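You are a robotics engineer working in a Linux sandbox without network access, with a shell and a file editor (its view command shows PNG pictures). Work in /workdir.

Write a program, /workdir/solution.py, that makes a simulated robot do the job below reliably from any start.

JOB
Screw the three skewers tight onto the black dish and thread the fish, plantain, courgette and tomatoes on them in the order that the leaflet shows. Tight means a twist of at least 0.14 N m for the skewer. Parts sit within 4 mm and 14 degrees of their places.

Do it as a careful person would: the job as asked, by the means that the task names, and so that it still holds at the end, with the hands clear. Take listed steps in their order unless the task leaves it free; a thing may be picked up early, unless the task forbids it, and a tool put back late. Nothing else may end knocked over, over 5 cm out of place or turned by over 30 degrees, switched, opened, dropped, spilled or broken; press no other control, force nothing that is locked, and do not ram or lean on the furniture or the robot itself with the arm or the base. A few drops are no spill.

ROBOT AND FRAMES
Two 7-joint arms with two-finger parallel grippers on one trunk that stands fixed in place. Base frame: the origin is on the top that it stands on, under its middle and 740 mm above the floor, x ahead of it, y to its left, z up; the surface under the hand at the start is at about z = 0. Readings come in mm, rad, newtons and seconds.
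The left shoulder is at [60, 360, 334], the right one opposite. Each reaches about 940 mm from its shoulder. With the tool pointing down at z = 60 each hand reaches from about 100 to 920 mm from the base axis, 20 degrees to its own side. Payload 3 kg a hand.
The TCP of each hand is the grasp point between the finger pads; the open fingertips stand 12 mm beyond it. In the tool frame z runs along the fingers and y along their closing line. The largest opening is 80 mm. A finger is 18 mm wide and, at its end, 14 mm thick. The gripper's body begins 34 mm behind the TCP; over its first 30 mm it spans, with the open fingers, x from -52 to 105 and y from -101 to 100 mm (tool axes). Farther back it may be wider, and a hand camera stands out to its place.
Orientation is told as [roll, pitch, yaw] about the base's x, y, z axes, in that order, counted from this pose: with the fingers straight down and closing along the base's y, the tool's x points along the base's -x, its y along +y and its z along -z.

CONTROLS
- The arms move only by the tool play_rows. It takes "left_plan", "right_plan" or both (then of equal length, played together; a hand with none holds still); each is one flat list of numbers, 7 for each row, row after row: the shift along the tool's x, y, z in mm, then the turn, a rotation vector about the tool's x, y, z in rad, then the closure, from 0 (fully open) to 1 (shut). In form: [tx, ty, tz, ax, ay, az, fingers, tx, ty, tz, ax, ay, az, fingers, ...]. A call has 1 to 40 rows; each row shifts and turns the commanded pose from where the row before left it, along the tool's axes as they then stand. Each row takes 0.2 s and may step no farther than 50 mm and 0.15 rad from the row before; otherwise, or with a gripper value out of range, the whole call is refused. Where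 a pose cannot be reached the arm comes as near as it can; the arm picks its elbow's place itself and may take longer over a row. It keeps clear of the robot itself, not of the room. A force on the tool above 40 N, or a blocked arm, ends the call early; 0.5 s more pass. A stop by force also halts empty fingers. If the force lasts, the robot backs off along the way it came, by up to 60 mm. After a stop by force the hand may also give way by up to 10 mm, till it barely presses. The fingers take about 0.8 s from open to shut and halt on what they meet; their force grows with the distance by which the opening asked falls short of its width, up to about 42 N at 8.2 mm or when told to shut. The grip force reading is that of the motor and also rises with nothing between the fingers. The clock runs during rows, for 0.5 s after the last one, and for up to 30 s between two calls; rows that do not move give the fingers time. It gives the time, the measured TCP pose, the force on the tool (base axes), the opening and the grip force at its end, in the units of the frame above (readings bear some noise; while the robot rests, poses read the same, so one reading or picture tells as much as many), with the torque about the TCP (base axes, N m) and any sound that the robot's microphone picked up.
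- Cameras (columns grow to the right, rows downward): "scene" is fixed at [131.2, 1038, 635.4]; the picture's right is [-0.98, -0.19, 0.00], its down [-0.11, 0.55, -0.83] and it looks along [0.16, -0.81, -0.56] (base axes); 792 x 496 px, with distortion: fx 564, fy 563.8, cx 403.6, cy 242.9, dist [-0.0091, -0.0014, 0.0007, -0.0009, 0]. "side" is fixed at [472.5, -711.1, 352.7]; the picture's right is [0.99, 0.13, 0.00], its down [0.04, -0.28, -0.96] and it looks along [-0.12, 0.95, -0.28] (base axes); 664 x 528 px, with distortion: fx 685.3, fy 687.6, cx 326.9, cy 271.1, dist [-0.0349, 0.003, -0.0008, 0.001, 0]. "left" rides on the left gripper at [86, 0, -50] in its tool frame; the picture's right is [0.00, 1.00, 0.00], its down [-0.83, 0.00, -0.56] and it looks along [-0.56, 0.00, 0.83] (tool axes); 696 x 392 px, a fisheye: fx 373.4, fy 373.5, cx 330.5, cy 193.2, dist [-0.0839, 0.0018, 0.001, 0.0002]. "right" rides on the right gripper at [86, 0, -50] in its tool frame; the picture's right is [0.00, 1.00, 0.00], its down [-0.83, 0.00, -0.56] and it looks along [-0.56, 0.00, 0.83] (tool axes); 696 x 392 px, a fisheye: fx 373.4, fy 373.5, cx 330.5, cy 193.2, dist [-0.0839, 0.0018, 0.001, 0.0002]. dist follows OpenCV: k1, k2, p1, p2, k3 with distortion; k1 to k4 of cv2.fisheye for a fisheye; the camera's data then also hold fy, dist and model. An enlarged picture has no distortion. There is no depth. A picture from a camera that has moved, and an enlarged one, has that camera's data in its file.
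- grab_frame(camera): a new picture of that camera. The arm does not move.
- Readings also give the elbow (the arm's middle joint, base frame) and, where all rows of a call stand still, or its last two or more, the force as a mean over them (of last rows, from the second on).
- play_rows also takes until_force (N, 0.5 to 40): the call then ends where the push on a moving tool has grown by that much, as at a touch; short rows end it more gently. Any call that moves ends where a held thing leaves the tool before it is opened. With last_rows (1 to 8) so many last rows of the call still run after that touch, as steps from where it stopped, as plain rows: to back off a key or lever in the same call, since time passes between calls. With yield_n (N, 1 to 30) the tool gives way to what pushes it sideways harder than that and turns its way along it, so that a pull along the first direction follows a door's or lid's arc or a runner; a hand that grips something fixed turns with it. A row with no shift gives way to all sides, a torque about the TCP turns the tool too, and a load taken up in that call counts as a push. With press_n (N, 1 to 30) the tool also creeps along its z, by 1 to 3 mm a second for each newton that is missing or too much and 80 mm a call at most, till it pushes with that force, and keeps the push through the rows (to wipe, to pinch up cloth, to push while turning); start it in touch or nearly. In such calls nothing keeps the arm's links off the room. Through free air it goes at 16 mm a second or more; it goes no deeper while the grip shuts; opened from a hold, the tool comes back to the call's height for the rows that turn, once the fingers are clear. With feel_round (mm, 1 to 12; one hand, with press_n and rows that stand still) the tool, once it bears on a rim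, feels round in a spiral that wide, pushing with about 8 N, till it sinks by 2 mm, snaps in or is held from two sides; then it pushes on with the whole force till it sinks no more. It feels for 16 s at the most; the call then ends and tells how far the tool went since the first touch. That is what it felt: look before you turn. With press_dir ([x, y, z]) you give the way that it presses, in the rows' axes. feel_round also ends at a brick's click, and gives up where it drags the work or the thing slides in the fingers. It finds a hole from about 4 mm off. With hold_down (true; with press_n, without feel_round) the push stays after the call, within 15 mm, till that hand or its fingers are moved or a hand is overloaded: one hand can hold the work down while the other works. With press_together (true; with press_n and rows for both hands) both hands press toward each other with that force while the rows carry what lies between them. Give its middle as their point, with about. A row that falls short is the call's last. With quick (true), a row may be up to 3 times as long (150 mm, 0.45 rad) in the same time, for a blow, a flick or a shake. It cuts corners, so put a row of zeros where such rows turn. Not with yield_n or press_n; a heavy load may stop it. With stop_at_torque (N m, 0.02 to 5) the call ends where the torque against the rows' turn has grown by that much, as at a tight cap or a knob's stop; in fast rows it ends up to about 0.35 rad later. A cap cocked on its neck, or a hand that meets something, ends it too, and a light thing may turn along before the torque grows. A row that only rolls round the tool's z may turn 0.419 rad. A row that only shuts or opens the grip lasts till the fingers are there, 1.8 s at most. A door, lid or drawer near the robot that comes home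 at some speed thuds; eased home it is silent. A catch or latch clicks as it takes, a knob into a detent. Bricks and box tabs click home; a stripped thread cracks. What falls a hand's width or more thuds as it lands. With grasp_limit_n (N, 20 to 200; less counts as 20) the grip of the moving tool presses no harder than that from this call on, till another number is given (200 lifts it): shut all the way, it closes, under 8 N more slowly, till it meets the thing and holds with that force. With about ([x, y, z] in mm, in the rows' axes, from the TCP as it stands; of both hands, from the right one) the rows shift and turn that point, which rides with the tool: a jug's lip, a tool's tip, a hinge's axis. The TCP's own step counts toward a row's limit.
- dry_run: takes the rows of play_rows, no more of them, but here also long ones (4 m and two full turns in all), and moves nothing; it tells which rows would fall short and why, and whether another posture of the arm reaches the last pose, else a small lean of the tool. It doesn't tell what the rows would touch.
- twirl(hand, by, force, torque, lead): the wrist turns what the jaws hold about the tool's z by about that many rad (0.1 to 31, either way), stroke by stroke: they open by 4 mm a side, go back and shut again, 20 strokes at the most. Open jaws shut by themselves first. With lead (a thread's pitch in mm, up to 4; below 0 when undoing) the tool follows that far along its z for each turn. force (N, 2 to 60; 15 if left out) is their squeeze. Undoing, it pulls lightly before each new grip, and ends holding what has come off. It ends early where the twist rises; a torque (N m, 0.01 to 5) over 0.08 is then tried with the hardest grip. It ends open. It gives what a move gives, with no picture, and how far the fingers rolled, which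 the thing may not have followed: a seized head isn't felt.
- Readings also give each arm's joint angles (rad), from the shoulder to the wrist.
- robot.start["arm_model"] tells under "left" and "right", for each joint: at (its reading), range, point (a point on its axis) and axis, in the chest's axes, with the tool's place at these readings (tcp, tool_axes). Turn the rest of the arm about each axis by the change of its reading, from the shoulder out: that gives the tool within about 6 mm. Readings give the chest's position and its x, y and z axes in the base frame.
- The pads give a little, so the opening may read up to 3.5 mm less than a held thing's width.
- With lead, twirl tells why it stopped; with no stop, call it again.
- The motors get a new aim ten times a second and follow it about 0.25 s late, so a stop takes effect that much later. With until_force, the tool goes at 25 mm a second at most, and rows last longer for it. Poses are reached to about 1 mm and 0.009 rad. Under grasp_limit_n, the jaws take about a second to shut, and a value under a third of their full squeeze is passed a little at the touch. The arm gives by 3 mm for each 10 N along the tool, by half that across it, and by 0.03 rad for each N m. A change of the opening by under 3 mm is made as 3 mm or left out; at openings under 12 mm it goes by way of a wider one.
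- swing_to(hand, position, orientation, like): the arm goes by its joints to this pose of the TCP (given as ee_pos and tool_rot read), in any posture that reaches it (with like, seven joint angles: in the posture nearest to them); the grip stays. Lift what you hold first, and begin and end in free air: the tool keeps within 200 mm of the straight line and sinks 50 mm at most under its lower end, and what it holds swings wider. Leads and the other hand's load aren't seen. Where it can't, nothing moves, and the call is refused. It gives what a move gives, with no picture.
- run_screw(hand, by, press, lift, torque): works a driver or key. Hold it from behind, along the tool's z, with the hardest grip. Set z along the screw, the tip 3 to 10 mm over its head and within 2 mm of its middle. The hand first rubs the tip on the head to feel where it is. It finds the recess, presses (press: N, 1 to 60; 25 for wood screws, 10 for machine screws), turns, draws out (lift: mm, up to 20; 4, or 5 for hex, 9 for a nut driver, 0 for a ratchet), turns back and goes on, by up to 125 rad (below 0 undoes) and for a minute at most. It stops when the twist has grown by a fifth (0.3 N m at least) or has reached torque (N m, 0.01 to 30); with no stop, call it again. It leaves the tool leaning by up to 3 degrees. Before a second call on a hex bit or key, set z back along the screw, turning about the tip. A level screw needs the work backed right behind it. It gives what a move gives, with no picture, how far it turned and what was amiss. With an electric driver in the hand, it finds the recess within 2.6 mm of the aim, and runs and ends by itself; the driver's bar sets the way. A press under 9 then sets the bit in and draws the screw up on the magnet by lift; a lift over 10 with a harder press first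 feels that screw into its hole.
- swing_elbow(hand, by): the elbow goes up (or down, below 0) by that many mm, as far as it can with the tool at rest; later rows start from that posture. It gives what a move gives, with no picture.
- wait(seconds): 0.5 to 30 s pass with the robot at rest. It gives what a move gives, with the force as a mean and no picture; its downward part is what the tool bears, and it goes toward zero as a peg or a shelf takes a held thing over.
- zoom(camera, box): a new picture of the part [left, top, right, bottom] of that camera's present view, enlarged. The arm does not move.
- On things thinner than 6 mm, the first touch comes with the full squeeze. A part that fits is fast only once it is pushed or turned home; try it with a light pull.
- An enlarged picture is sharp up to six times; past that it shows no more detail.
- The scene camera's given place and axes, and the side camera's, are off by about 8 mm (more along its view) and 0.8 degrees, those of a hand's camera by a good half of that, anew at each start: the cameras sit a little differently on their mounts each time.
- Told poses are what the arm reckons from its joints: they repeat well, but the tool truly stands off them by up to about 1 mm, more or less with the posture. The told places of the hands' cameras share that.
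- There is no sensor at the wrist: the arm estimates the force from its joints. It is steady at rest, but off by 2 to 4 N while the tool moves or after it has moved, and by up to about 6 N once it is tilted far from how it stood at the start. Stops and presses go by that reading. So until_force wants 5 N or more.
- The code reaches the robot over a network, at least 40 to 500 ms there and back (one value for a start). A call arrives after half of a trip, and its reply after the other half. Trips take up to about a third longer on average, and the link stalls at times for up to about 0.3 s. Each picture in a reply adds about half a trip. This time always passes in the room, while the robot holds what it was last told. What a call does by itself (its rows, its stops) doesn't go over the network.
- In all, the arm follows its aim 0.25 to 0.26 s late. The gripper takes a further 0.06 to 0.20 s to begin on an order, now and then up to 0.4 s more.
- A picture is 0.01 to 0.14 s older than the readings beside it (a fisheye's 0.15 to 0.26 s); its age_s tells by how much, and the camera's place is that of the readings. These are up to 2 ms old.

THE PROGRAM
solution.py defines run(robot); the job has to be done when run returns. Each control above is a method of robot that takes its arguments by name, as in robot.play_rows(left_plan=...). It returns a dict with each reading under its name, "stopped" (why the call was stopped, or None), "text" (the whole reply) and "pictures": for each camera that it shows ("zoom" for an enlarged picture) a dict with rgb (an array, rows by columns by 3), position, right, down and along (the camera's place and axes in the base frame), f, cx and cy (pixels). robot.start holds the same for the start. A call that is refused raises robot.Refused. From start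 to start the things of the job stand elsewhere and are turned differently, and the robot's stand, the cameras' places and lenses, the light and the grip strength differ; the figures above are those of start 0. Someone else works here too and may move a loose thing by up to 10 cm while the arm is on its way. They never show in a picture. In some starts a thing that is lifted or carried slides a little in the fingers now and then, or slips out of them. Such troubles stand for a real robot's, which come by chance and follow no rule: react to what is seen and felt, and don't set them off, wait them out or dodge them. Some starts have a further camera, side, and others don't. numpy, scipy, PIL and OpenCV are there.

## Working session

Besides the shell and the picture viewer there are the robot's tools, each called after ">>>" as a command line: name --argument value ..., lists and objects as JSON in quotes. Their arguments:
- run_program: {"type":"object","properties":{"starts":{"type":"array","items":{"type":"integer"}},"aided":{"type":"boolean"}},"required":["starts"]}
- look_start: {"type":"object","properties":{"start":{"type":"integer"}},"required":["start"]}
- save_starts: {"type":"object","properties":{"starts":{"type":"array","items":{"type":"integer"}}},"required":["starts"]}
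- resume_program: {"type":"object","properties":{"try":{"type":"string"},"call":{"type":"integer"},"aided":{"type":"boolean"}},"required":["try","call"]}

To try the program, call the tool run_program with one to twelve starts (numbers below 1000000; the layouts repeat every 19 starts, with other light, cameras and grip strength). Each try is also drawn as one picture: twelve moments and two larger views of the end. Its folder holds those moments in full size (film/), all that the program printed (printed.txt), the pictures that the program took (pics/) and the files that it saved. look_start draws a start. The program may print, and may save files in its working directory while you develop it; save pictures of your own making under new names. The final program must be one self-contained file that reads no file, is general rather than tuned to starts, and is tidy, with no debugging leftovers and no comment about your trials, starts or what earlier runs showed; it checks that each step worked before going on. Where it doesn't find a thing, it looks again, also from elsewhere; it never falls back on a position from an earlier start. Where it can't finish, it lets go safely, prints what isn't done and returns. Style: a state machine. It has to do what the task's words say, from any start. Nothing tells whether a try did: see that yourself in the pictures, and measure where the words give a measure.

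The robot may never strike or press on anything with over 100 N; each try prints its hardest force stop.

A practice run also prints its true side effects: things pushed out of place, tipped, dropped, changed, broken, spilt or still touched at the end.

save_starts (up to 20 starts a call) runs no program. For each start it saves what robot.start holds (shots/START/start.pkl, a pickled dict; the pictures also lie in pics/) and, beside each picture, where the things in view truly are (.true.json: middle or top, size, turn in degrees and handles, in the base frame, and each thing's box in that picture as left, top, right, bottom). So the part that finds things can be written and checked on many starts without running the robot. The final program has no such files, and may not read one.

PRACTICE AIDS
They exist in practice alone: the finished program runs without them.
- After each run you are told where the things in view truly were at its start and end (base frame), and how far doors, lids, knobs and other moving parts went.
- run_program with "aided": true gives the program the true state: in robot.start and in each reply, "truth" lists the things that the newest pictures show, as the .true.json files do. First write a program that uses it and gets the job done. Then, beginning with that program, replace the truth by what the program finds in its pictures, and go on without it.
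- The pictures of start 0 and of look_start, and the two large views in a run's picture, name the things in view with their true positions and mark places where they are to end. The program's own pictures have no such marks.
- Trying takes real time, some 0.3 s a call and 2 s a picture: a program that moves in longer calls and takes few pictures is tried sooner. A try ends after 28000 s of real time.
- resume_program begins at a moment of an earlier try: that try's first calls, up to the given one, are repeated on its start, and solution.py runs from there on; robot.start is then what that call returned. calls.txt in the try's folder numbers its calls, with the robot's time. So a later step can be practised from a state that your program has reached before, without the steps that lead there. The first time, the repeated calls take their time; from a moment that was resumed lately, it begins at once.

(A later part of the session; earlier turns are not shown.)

>>> run_program --starts '[171,172,173,174,175,176]' --aided true

```text
start 171: the program ran to its end; ended at 1966 s after 1186 calls; force stops 0; side effects: none; picture: runs/074_start171/film.png
truly, at the start (base frame, mm): skewer dish middle [351.0, 189.0, 15.0], turned -87.0 degrees; plantain slice middle [210.0, 182.0, 11.0], turned -19.0 degrees; fish chunk middle [332.0, 566.0, 25.0], turned -36.0 degrees; courgette slice middle [547.0, -141.0, 9.0], turned 56.0 degrees; cherry tomato middle [177.0, -16.0, 14.0], turned -35.0 degrees; courgette slice middle [250.0, -138.0, 9.0], turned 88.0 degrees; cherry tomato middle [476.0, 126.0, 14.0], turned -15.0 degrees; plantain slice middle [180.0, 246.0, 11.0], turned 16.0 degrees; fish chunk middle [225.0, 442.0, 25.0], turned -53.0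 degrees; fish chunk middle [210.0, 583.0, 25.0], turned -78.0 degrees; courgette slice middle [516.0, 60.0, 9.0], turned 60.0 degrees; cherry tomato middle [455.0, 185.0, 14.0], turned 117.0 degrees; plantain slice middle [388.0, 398.0, 23.0], turned -11.0 degrees; skewer middle [322.0, -184.0, 85.0], turned -85.0 degrees; skewer middle [396.0, -178.0, 85.0], turned -85.0 degrees; skewer middle [471.0, -172.0, 85.0], turned -85.0 degrees
truly, at the end (base frame, mm): skewer dish middle [354.0, 190.0, 15.0], turned -88.0 degrees; plantain slice middle [355.0, 127.0, 117.0], turned -17.0 degrees; fish chunk middle [356.0, 128.0, 49.0], turned -90.0 degrees; courgette slice middle [357.0, 126.0, 70.0], turned 97.0 degrees; cherry tomato middle [354.0, 202.0, 67.0], turned -3.0 degrees; courgette slice middle [351.0, 277.0, 91.0], turned 115.0 degrees; cherry tomato middle [356.0, 128.0, 92.0], turned -28.0 degrees; plantain slice middle [353.0, 201.0, 92.0], turned -14.0 degrees; fish chunk middle [354.0, 201.0, 115.0], turned -89.0 degrees; fish chunk middle [350.0, 277.0, 70.0], turned -85.0 degrees; courgette slice middle [353.0, 203.0, 45.0], turned 54.0 degrees; cherry tomato middle [350.0, 276.0, 113.0], turned 159.0 degrees; plantain slice middle [350.0, 276.0, 47.0], turned -88.0 degrees; skewer middle [356.0, 127.0, 91.0], turned -81.0 degrees; skewer middle [350.0, 277.0, 91.0], turned 66.0 degrees; skewer middle [353.0, 202.0, 91.0], turned -54.0 degrees
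pick: stopped in row 1 (left hand): the held thing left the tool; the commanded pose is now the measured one

start 172: the program ran to its end; ended at 1955 s after 1261 calls; force stops 0; side effects: none; picture: runs/074_start172/film.png
truly, at the start (base frame, mm): skewer dish middle [260.0, -7.0, 15.0], turned 157.0 degrees; plantain slice middle [484.0, 221.0, 23.0], turned 71.0 degrees; fish chunk middle [184.0, 207.0, 13.0], turned -98.0 degrees; courgette slice middle [525.0, -290.0, 9.0], turned -115.0 degrees; cherry tomato middle [247.0, -211.0, 26.0], turned -142.0 degrees; courgette slice middle [509.0, 3.0, 9.0], turned -75.0 degrees; cherry tomato middle [442.0, -146.0, 15.0], turned -174.0 degrees; plantain slice middle [224.0, 368.0, 18.0], turned 147.0 degrees; fish chunk middle [385.0, 330.0, 25.0], turned -97.0 degrees; fish chunk middle [443.0, 79.0, 13.0], turned -16.0 degrees; courgette slice middle [395.0, -429.0, 9.0], turned 52.0 degrees; cherry tomato middle [467.0, -435.0, 14.0], turned 138.0 degrees; plantain slice middle [262.0, 180.0, 20.0], turned -42.0 degrees; skewer middle [279.0, -331.0, 85.0], turned -92.0 degrees; skewer middle [354.0, -333.0, 85.0], turned -92.0 degrees; skewer middle [429.0, -336.0, 85.0], turned -92.0 degrees
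truly, at the end (base frame, mm): skewer dish middle [262.0, -11.0, 15.0], turned 156.0 degrees; plantain slice middle [272.0, -16.0, 92.0], turned 11.0 degrees; fish chunk middle [343.0, -46.0, 70.0], turned 152.0 degrees; courgette slice middle [205.0, 14.0, 70.0], turned 120.0 degrees; cherry tomato middle [341.0, -46.0, 113.0], turned -111.0 degrees; courgette slice middle [273.0, -15.0, 45.0], turned -40.0 degrees; cherry tomato middle [206.0, 15.0, 92.0], turned 43.0 degrees; plantain slice middle [206.0, 15.0, 117.0], turned -132.0 degrees; fish chunk middle [274.0, -16.0, 115.0], turned 156.0 degrees; fish chunk middle [204.0, 15.0, 49.0], turned 147.0 degrees; courgette slice middle [342.0, -47.0, 91.0], turned 97.0 degrees; cherry tomato middle [273.0, -15.0, 67.0], turned -171.0 degrees; plantain slice middle [342.0, -46.0, 47.0], turned -139.0 degrees; skewer middle [342.0, -46.0, 91.0], turned 138.0 degrees; skewer middle [205.0, 15.0, 91.0], turned 135.0 degrees; skewer middle [273.0, -16.0, 91.0], turned -55.0 degrees

start 173: the program ran to its end; ended at 558 s after 394 calls; force stops 0; side effects: none; picture: runs/074_start173/film.png
truly, at the start (base frame, mm): skewer dish middle [355.0, -92.0, 15.0], turned -89.0 degrees; plantain slice middle [459.0, 296.0, 11.0], turned 58.0 degrees; fish chunk middle [329.0, 205.0, 25.0], turned -153.0 degrees; courgette slice middle [427.0, -544.0, 9.0], turned 116.0 degrees; cherry tomato middle [487.0, -375.0, 26.0], turned 80.0 degrees; courgette slice middle [186.0, -401.0, 9.0], turned -113.0 degrees; cherry tomato middle [498.0, -488.0, 14.0], turned -172.0 degrees; plantain slice middle [526.0, -137.0, 11.0], turned 52.0 degrees; fish chunk middle [481.0, 37.0, 17.0], turned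 20.0 degrees; fish chunk middle [456.0, -81.0, 13.0], turned 154.0 degrees; courgette slice middle [227.0, -103.0, 9.0], turned 160.0 degrees; cherry tomato middle [503.0, -230.0, 14.0], turned 117.0 degrees; plantain slice middle [228.0, -18.0, 11.0], turned -52.0 degrees; skewer middle [285.0, -455.0, 85.0], turned -99.0 degrees; skewer middle [359.0, -467.0, 85.0], turned -99.0 degrees; skewer middle [433.0, -479.0, 85.0], turned -99.0 degrees
truly, at the end (base frame, mm): skewer dish middle [355.0, -92.0, 15.0], turned -89.0 degrees; plantain slice middle [459.0, 296.0, 11.0], turned 58.0 degrees; fish chunk middle [329.0, 205.0, 25.0], turned -153.0 degrees; courgette slice middle [427.0, -544.0, 9.0], turned 116.0 degrees; cherry tomato middle [487.0, -375.0, 26.0], turned 80.0 degrees; courgette slice middle [186.0, -401.0, 9.0], turned -113.0 degrees; cherry tomato middle [498.0, -488.0, 14.0], turned -172.0 degrees; plantain slice middle [526.0, -137.0, 11.0], turned 52.0 degrees; fish chunk middle [481.0, 37.0, 17.0], turned 20.0 degrees; fish chunk middle [456.0, -81.0, 13.0], turned 154.0 degrees; courgette slice middle [227.0, -103.0, 9.0], turned 160.0 degrees; cherry tomato middle [503.0, -230.0, 14.0], turned 117.0 degrees; plantain slice middle [228.0, -18.0, 11.0], turned -52.0 degrees; skewer middle [285.0, -455.0, 85.0], turned -99.0 degrees; skewer middle [359.0, -467.0, 85.0], turned -99.0 degrees; skewer middle [433.0, -479.0, 85.0], turned -99.0 degrees
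survey: the views of the dish do not agree
survey: the views of the dish do not agree
survey: the views of the dish do not agree
survey: the views of the dish do not agree
survey: the views of the dish do not agree
survey: the views of the dish do not agree
survey: the views of the dish do not agree
survey: the views of the dish do not agree
Not done: skewer 1 is not screwed tight.
Not done: skewer 1 lacks plantain, fish, courgette, tomato.
Not done: skewer 2 is not screwed tight.
Not done: skewer 2 lacks courgette, tomato, plantain, fish.
Not done: skewer 3 is not screwed tight.
Not done: skewer 3 lacks fish, courgette, tomato, plantain.

start 174: the program ran to its end; ended at 2789 s after 1466 calls; force stops 0; side effects: none; picture: runs/074_start174/film.png
truly, at the start (base frame, mm): skewer dish middle [233.0, -106.0, 15.0], turned -89.0 degrees; plantain slice middle [370.0, 160.0, 23.0], turned -148.0 degrees; fish chunk middle [491.0, 10.0, 13.0], turned 55.0 degrees; courgette slice middle [431.0, -182.0, 15.0], turned 179.0 degrees; cherry tomato middle [194.0, -394.0, 14.0], turned -76.0 degrees; courgette slice middle [449.0, -75.0, 9.0], turned -37.0 degrees; cherry tomato middle [522.0, -468.0, 14.0], turned 45.0 degrees; plantain slice middle [316.0, 300.0, 11.0], turned -52.0 degrees; fish chunk middle [180.0, 57.0, 17.0], turned 175.0 degrees; fish chunk middle [145.0, 223.0, 13.0], turned 128.0 degrees; courgette slice middle [575.0, -293.0, 16.0], turned -169.0 degrees; cherry tomato middle [522.0, -142.0, 14.0], turned -86.0 degrees; plantain slice middle [225.0, 317.0, 11.0], turned -115.0 degrees; skewer middle [374.0, -384.0, 85.0], turned -84.0 degrees; skewer middle [449.0, -376.0, 85.0], turned -84.0 degrees; skewer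 middle [524.0, -368.0, 85.0], turned -84.0 degrees
truly, at the end (base frame, mm): skewer dish middle [233.0, -104.0, 15.0], turned -90.0 degrees; plantain slice middle [231.0, -16.0, 47.0], turned -163.0 degrees; fish chunk middle [232.0, -17.0, 70.0], turned -99.0 degrees; courgette slice middle [233.0, -91.0, 45.0], turned -39.0 degrees; cherry tomato middle [232.0, -17.0, 113.0], turned 103.0 degrees; courgette slice middle [233.0, -167.0, 70.0], turned -53.0 degrees; cherry tomato middle [233.0, -167.0, 92.0], turned -55.0 degrees; plantain slice middle [233.0, -91.0, 92.0], turned 56.0 degrees; fish chunk middle [233.0, -165.0, 49.0], turned 88.0 degrees; fish chunk middle [233.0, -91.0, 115.0], turned -89.0 degrees; courgette slice middle [232.0, -16.0, 91.0], turned 157.0 degrees; cherry tomato middle [233.0, -92.0, 67.0], turned -58.0 degrees; plantain slice middle [233.0, -166.0, 117.0], turned -161.0 degrees; skewer middle [233.0, -166.0, 91.0], turned -36.0 degrees; skewer middle [232.0, -16.0, 91.0], turned -21.0 degrees; skewer middle [233.0, -91.0, 91.0], turned -21.0 degrees
carry: the fish has slipped out of the fingers

start 175: the program ran to its end; ended at 1927 s after 1200 calls; force stops 0; side effects: none; picture: runs/074_start175/film.png
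truly, at the start (base frame, mm): skewer dish middle [191.0, 86.0, 15.0], turned -3.0 degrees; plantain slice middle [206.0, 261.0, 11.0], turned -108.0 degrees; fish chunk middle [321.0, 277.0, 25.0], turned -86.0 degrees; courgette slice middle [273.0, -341.0, 9.0], turned 156.0 degrees; cherry tomato middle [192.0, -48.0, 14.0], turned 111.0 degrees; courgette slice middle [404.0, -11.0, 9.0], turned 3.0 degrees; cherry tomato middle [408.0, -198.0, 26.0], turned -86.0 degrees; plantain slice middle [406.0, 186.0, 11.0], turned 122.0 degrees; fish chunk middle [425.0, 430.0, 25.0], turned 82.0 degrees; fish chunk middle [502.0, 139.0, 13.0], turned -41.0 degrees; courgette slice middle [463.0, 68.0, 9.0], turned -133.0 degrees; cherry tomato middle [397.0, 74.0, 14.0], turned 87.0 degrees; plantain slice middle [320.0, 508.0, 11.0], turned -162.0 degrees; skewer middle [368.0, -241.0, 85.0], turned -99.0 degrees; skewer middle [442.0, -253.0, 85.0], turned -99.0 degrees; skewer middle [516.0, -266.0, 85.0], turned -99.0 degrees
truly, at the end (base frame, mm): skewer dish middle [190.0, 85.0, 15.0], turned -3.0 degrees; plantain slice middle [206.0, 261.0, 11.0], turned -108.0 degrees; fish chunk middle [321.0, 277.0, 25.0], turned -86.0 degrees; courgette slice middle [253.0, 82.0, 70.0], turned -49.0 degrees; cherry tomato middle [178.0, 86.0, 67.0], turned 125.0 degrees; courgette slice middle [139.0, 77.0, 27.0], turned 141.0 degrees; cherry tomato middle [408.0, -198.0, 26.0], turned -86.0 degrees; plantain slice middle [103.0, 89.0, 47.0], turned 70.0 degrees; fish chunk middle [102.0, 89.0, 70.0], turned -4.0 degrees; fish chunk middle [253.0, 82.0, 49.0], turned -8.0 degrees; courgette slice middle [178.0, 86.0, 45.0], turned -16.0 degrees; cherry tomato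 middle [252.0, 81.0, 92.0], turned 70.0 degrees; plantain slice middle [179.0, 86.0, 92.0], turned 146.0 degrees; skewer middle [253.0, 82.0, 91.0], turned -58.0 degrees; skewer middle [103.0, 89.0, 91.0], turned -28.0 degrees; skewer middle [178.0, 85.0, 91.0], turned -58.0 degrees
make_room: there is no way to the courgette
make_room: there is no way to the courgette
make_room: there is no way to the courgette
make_room: there is no way to the courgette
make_room: there is no way to the courgette
make_room: there is no way to the courgette
make_room: there is no way to the courgette
make_room: there is no way to the courgette
make_room: there is no way to the courgette
make_room: there is no way to the courgette
make_room: there is no way to the courgette
make_room: there is no way to the courgette
make_room: there is no way to the courgette
make_room: there is no way to the courgette
Not done: skewer 1 lacks courgette, tomato.
Not done: skewer 2 lacks fish.
Not done: skewer 3 lacks plantain.

start 176: the program ran to its end; ended at 2067 s after 1155 calls; force stops 0; side effects: none; picture: runs/074_start176/film.png
truly, at the start (base frame, mm): skewer dish middle [355.0, -88.0, 15.0], turned -90.0 degrees; plantain slice middle [472.0, -51.0, 11.0], turned 41.0 degrees; fish chunk middle [351.0, 92.0, 25.0], turned -95.0 degrees; courgette slice middle [367.0, -531.0, 9.0], turned -162.0 degrees; cherry tomato middle [293.0, -543.0, 14.0], turned -179.0 degrees; courgette slice middle [527.0, -394.0, 9.0], turned 77.0 degrees; cherry tomato middle [230.0, -99.0, 14.0], turned 108.0 degrees; plantain slice middle [418.0, 186.0, 23.0], turned -83.0 degrees; fish chunk middle [208.0, 12.0, 13.0], turned -125.0 degrees; fish chunk middle [184.0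, 196.0, 13.0], turned -36.0 degrees; courgette slice middle [344.0, -362.0, 21.0], turned 139.0 degrees; cherry tomato middle [461.0, -129.0, 14.0], turned 134.0 degrees; plantain slice middle [435.0, 308.0, 11.0], turned 174.0 degrees; skewer middle [269.0, -424.0, 85.0], turned -88.0 degrees; skewer middle [344.0, -422.0, 85.0], turned -88.0 degrees; skewer middle [419.0, -420.0, 85.0], turned -88.0 degrees
truly, at the end (base frame, mm): skewer dish middle [358.0, -82.0, 15.0], turned -90.0 degrees; plantain slice middle [357.0, 5.0, 47.0], turned 53.0 degrees; fish chunk middle [358.0, -70.0, 115.0], turned -91.0 degrees; courgette slice middle [357.0, -70.0, 45.0], turned -93.0 degrees; cherry tomato middle [358.0, 4.0, 113.0], turned 136.0 degrees; courgette slice middle [358.0, -145.0, 70.0], turned 96.0 degrees; cherry tomato middle [358.0, -145.0, 92.0], turned 52.0 degrees; plantain slice middle [358.0, -69.0, 92.0], turned -25.0 degrees; fish chunk middle [357.0, -145.0, 49.0], turned -91.0 degrees; fish chunk middle [357.0, 5.0, 70.0], turned -91.0 degrees; courgette slice middle [359.0, 5.0, 91.0], turned -179.0 degrees; cherry tomato middle [358.0, -69.0, 67.0], turned -165.0 degrees; plantain slice middle [358.0, -145.0, 117.0], turned -163.0 degrees; skewer middle [358.0, -145.0, 91.0], turned -75.0 degrees; skewer middle [358.0, 5.0, 91.0], turned 103.0 degrees; skewer middle [358.0, -70.0, 91.0], turned -11.0 degrees
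```

```bash
cd /workdir; ls runs | tail -20; ls runs/074_start173; cat runs/074_start173/printed.txt | head -40; wc -l src/*.py
```

```text
071_start158
071_start159
071_start160
071_start161
071_start162
071_start163
071_start164
072_start165
072_start166
072_start167
072_start168
072_start169
072_start170
073_start170
074_start171
074_start172
074_start173
074_start174
074_start175
074_start176
calls.txt
film
film.png
log.txt
pics
printed.txt
shots.pkl
solution.py
st_0000_start.pkl
st_0002_survey.pkl
st_0066_recover.pkl
st_0067_survey.pkl
st_0113_recover.pkl
st_0114_survey.pkl
st_0159_recover.pkl
st_0160_survey.pkl
st_0205_recover.pkl
st_0206_survey.pkl
st_0252_recover.pkl
st_0253_survey.pkl
st_0298_recover.pkl
st_0299_survey.pkl
st_0344_recover.pkl
st_0345_survey.pkl
st_0391_recover.pkl
st_0392_finish.pkl
st_0392_survey.pkl
st_0394_report.pkl
survey: the views of the dish do not agree
survey: the views of the dish do not agree
survey: the views of the dish do not agree
survey: the views of the dish do not agree
survey: the views of the dish do not agree
survey: the views of the dish do not agree
survey: the views of the dish do not agree
survey: the views of the dish do not agree
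Not done: skewer 1 is not screwed tight.
Not done: skewer 1 lacks plantain, fish, courgette, tomato.
Not done: skewer 2 is not screwed tight.
Not done: skewer 2 lacks courgette, tomato, plantain, fish.
Not done: skewer 3 is not screwed tight.
Not done: skewer 3 lacks fish, courgette, tomato, plantain.
    88 src/a_base.py
    48 src/c_colour.py
   103 src/c_view.py
   257 src/d_things.py
   130 src/dev.py
   185 src/e_arm.py
   400 src/f_scene.py
   303 src/g_plan.py
   704 src/h_job.py
  2218 total
```

```bash
cd /workdir; cat src/00_head.txt src/a_base.py src/c_colour.py src/c_view.py
```

```text
"""Screws three skewers onto the black dish and threads the food on them as the leaflet shows.

Lengths are in mm, angles in rad, places in the robot's base frame. Things are found by their
colours in the hand cameras' pictures, and measured by fitting their shapes to their outlines.
"""
import copy
import itertools
import re

import cv2
import numpy as np
from scipy import ndimage
from scipy.spatial import distance
from scipy.spatial.transform import Rotation

UP = np.array([0.0, 0.0, 1.0])
AROUND = np.linspace(0, 2 * np.pi, 40, endpoint=False)
TOOL_DOWN = np.diag([-1.0, 1.0, -1.0])
ELBOW_UP = (0, 1, 3, 4, 5, 6)  # the joints that move; the third stays at 0
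DRAWN_IN = (-0.87, 0, 2.56, 0, 1.45)  # joints 2 to 6 with the hand high and near the shoulder


def turn(axis, angle):
    """Rotation matrix about a unit axis, or about 'x', 'y' or 'z'."""
    x, y, z = np.eye(3)["xyz".index(axis)] if isinstance(axis, str) else axis
    k = np.array([[0, -z, y], [z, 0, -x], [-y, x, 0]])
    return np.eye(3) + np.sin(angle) * k + (1 - np.cos(angle)) * k @ k


def rotvec(R):
    return cv2.Rodrigues(np.ascontiguousarray(R))[0].ravel()


def from_rotvec(v):
    return cv2.Rodrigues(np.array(v, float))[0]


def unit(v):
    return np.asarray(v, float) / np.linalg.norm(v)


def hand_axes(yaw, lean=0.0, roll=0.0):
    """Tool axes with the fingers down; a lean above 0 raises the camera's side."""
    return turn("z", yaw) @ turn("x", roll) @ turn("y", lean) @ TOOL_DOWN


class Kinematics:
    """One arm's joints, from the model that the robot tells."""

    def __init__(self, model, chest):
        self.at = np.array(model["at"])
        self.low, self.high = np.array(model["range"]).T
        self.points = np.array(model["point"]) + chest
        self.axes = np.array([unit(a) for a in model["axis"]])
        self.tcp = np.array(model["tcp"]) + chest
        self.tool = Rotation.from_matrix(np.array(model["tool_axes"]).T).as_matrix()
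        self.shoulder = self.points[0]

    def forward(self, q):
        """The tool's place and axes, and each joint's point and axis."""
        R, t = np.eye(3), np.zeros(3)
        points, axes = np.empty((7, 3)), np.empty((7, 3))
        for i in range(7):
            points[i], axes[i] = R @ self.points[i] + t, R @ self.axes[i]
            R = R @ from_rotvec(self.axes[i] * (q[i] - self.at[i]))
            t = points[i] - R @ self.points[i]
        return R @ self.tcp + t, R @ self.tool, points, axes

    def solve(self, p, R, seed, free=range(7), margin=0.05):
        """The joint angles that reach the pose with the least motion from the seed, or None."""
        q, free = np.array(seed, float), list(free)
        for _ in range(30):
            here, axes_now, points, axes = self.forward(q)
            error = np.r_[(p - here) / 300, rotvec(R @ axes_now.T)]
            if np.abs(error).max() < 2e-3:
                return q
            J = np.c_[np.cross(axes, here - points) / 300, axes].T[:, free]
            step = J.T @ np.linalg.solve(J @ J.T + 1e-3 * np.eye(6), error)
            q[free] += step * min(1, 0.5 / np.abs(step).max())
            q = np.clip(q, self.low + margin, self.high - margin)
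        return None

    def posture(self, p, R):
        """The elbow-up joint angles for a pose, or None."""
        wrist = p - 210 * R[:, 2] - self.shoulder
        if not 170 < np.linalg.norm(wrist) < 790:
            return None
        seed = np.array([np.arctan2(wrist[1], wrist[0]) * self.axes[0, 2], 0.2, 0, 2.0, 0, 1.0, 0])
        left_over = rotvec(self.forward(seed)[1].T @ R)
        seed[6] = left_over[2] * np.sign(self.axes[6] @ self.tool[:, 2])
        middle = (self.low[6] + self.high[6]) / 2
        seed[6] = (seed[6] - middle + np.pi) % (2 * np.pi) - np.pi + middle
        return self.solve(p, R, seed, free=ELBOW_UP, margin=0.12)
from a_base import *


def solid(mask, slit):
    """A mask without its holes, and without slits as narrow as given."""
    closed = cv2.morphologyEx(mask.astype(np.uint8), cv2.MORPH_CLOSE, np.ones((int(slit) // 2 * 2 + 1,) * 2))
    return ndimage.binary_fill_holes(closed)


def table_colour(rgb):
    """The mean colour of the green table in a wide picture."""
    r, g, b = pixels = rgb[::3, ::3].reshape(-1, 3).T.astype(float)
    return np.median(pixels[:, (g > 1.08 * r) & (g > 1.03 * b) & (g > 50)], axis=1)


def materials(rgb, table):
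    """A mask for each material, and each pixel's redness and blueness, with the table's colour taken for grey."""
    colour = cv2.GaussianBlur(rgb.astype(np.float32), (0, 0), 0.8) / np.float32(table) + 0.02
    light = colour.sum(axis=2)
    red, blue = (colour[..., 0] - colour[..., 1]) / light, colour[..., 2] / light
    light = light / np.percentile(light[::4, ::4], 75)
    lit, glaring = light > 0.12, rgb[..., :2].min(axis=2) > 235
    orange = lit & (red > 0.09) & (red < 0.33) & (blue < 0.26) & (blue < 0.37 - 0.6 * red)
    olive = lit & (blue < 0.22) & (blue < 0.31 - 0.87 * red)
    pale = (red > 0.03) & (red < 0.09) & (blue > 0.21) & (blue < 0.305 + 0.03 * glaring) & (light > 0.4)
    green = lit & (red < 0.1) & (blue < 0.285 - 0.2 * red)
    pink = lit & (red > 0.04) & (red < 0.3) & (blue > 0.281 - 0.2 * red) & (blue < 0.4)
    neutral = (red > 0.03) & (red < 0.14) & (abs(blue - 0.335) < 0.065)
    tomato = lit & (red > 0.3) & (blue > 0.26 - 0.45 * red)
    grey = neutral & (red < 0.11) & (blue > 0.275 + 0.3 * red) & (light > 0.5)
    return {
        "table": lit & (abs(red) < 0.03) & (abs(blue - 0.325) < 0.035),
        "blue": lit & (blue > 0.42),
        "black": neutral & (light < 0.5) | (light < 0.18),
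        "grey": grey & (red > 0.04),
        "metal": neutral & (light > 0.3),
        "orange": orange & ~olive,
        "orange or peel": orange | olive & (red > 0.05),
        "pale or rind": pale | green & (red < 0.03),
        "cut face": pale | orange & ~olive,
        "flesh": pink & (red > 0.075),
        "pink": pink & (red > 0.1) & (light > 0.45) & ~solid(tomato, 15),
        "tomato": tomato,
        "plantain": orange | lit & (red > 0) & (red < 0.33) & (blue < 0.26),
        "courgette": pale | green,
        "fish": pink,
        "skewer": grey,
    }, red, blue
from c_colour import *


class View:
    """A hand camera's picture, placed by the measured error of its mount."""

    def __init__(self, picture, tool, mount, table):
        self.rgb = picture["rgb"]
        self.masks, self.red, self.blue = materials(self.rgb, table)
        self.told_eye = np.array(picture["position"], float)
        self.told_axes = np.column_stack([picture[k] for k in ("right", "down", "along")])
        self.focal = np.array([picture["f"], picture.get("fy", picture["f"])])
        self.middle = np.array([picture["cx"], picture["cy"]])
        self.fisheye = np.array(picture["dist"]) if picture.get("model") == "fisheye" else None
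        self.open = np.ones(self.rgb.shape[:2], bool)
        self.tool, self.wide = tool, None
        self.place(mount)

    def place(self, mount):
        self.eye = self.told_eye + self.tool @ mount[:3]
        self.axes = from_rotvec(self.tool @ mount[3:]) @ self.told_axes

    def pixels(self, points):
        local = (np.reshape(points, (-1, 3)) - self.eye) @ self.axes
        if self.fisheye is None:
            return local[:, :2] / np.maximum(local[:, 2:], 1) * self.focal + self.middle
        off = np.linalg.norm(local[:, :2], axis=1, keepdims=True) + 1e-9
        angle = np.minimum(np.arctan2(off, local[:, 2:]), 1.45)
        bent = angle * np.polyval(np.r_[self.fisheye[::-1], 1], angle**2)
        return local[:, :2] / off * bent * self.focal + self.middle

    def local_rays(self, pixels):
        flat = (np.reshape(pixels, (-1, 2)) - self.middle) / self.focal
        if self.fisheye is not None:
            flat = cv2.fisheye.undistortPoints(flat[None], np.eye(3), self.fisheye)[0]
        rays = np.c_[flat, np.ones(len(flat))]
        return rays / np.linalg.norm(rays, axis=1, keepdims=True)

    def scale(self, point):
        """Pixels for each mm at a point."""
        return self.focal[0] / np.linalg.norm(point - self.eye)

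    def circle(self, point, radius):
        """The mask of a ball round a point."""
        ahead = unit(point - self.eye)
        side = unit(np.cross(ahead, self.axes[:, 1]))
        rim = point + radius * (np.outer(np.cos(AROUND), side) + np.outer(np.sin(AROUND), np.cross(ahead, side)))
        return self.cover(rim)

    def cover(self, points):
        """The mask of the convex hull of some points."""
        mask = np.zeros(self.rgb.shape[:2], np.uint8)
        return cv2.fillConvexPoly(mask, cv2.convexHull(np.int32(self.pixels(points).round())), 1) > 0

    def without(self, bodies):
        """This view with what some bodies, each given as balls, hide left out."""
        view = copy.copy(self)
        for balls in bodies:
            points = balls[:, None, :3] + balls[:, 3, None, None] * np.r_[np.eye(3), -np.eye(3)]
            view.open = view.open & ~ndimage.binary_dilation(self.cover(points), iterations=8)
        return view

    def sample(self, mask, points):
        """The mask's values where the points show; False for those out of the picture or seen too flatly."""
        points = np.reshape(points, (-1, 3))
        u, v = self.pixels(points).round().astype(int).T
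        offsets = points - self.eye
        steep = offsets[:, 2] < -0.55 * np.linalg.norm(offsets, axis=1)
        shown = steep & (u >= 0) & (v >= 0) & (u < mask.shape[1]) & (v < mask.shape[0])
        return shown & mask[v * shown, u * shown]

    def at_height(self, pixels, z):
        rays = self.local_rays(pixels) @ self.axes.T
        return self.eye + rays * (z - self.eye[2]) / np.minimum(rays[:, 2:], -0.05)


class Outline:
    """The rim of a patch in a view, to be compared with a convex body."""

    def __init__(self, view, patch, trusted, most=140):
        rows, cols = np.nonzero((patch[:, 1:] != patch[:, :-1]) & trusted[:, 1:])
        across = np.c_[cols + 0.5, rows]
        rows, cols = np.nonzero((patch[1:] != patch[:-1]) & trusted[1:])
        pixels = np.r_[across, np.c_[cols, rows + 0.5]]
        self.pixels = pixels[np.random.default_rng(0).permutation(len(pixels))[:most]]
        self.view = view
        if not len(pixels):
            return
        rays = view.local_rays(self.pixels)
        ahead = unit(rays.mean(axis=0))
        side = unit(np.cross([0, 1, 0], ahead))
        self.facing = np.column_stack([side, np.cross(ahead, side), ahead])
        rays = rays @ self.facing
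        self.flat = rays[:, :2] / rays[:, 2:]

    def misfit(self, vertices):
        """How many mm each point of the rim lies outside the body's silhouette."""
        local = (vertices - self.view.eye) @ (self.view.axes @ self.facing)
        flat = local[:, :2] / local[:, 2:]
        hull = flat[cv2.convexHull(np.float32(flat * 1000), returnPoints=False)[:, 0]]
        edges = np.roll(hull, -1, axis=0) - hull
        normals = edges[:, ::-1] * [1, -1] / (np.linalg.norm(edges, axis=1, keepdims=True) + 1e-12)
        return (self.flat @ normals.T - (hull * normals).sum(axis=1)).max(axis=1) * local[:, 2].mean()
```

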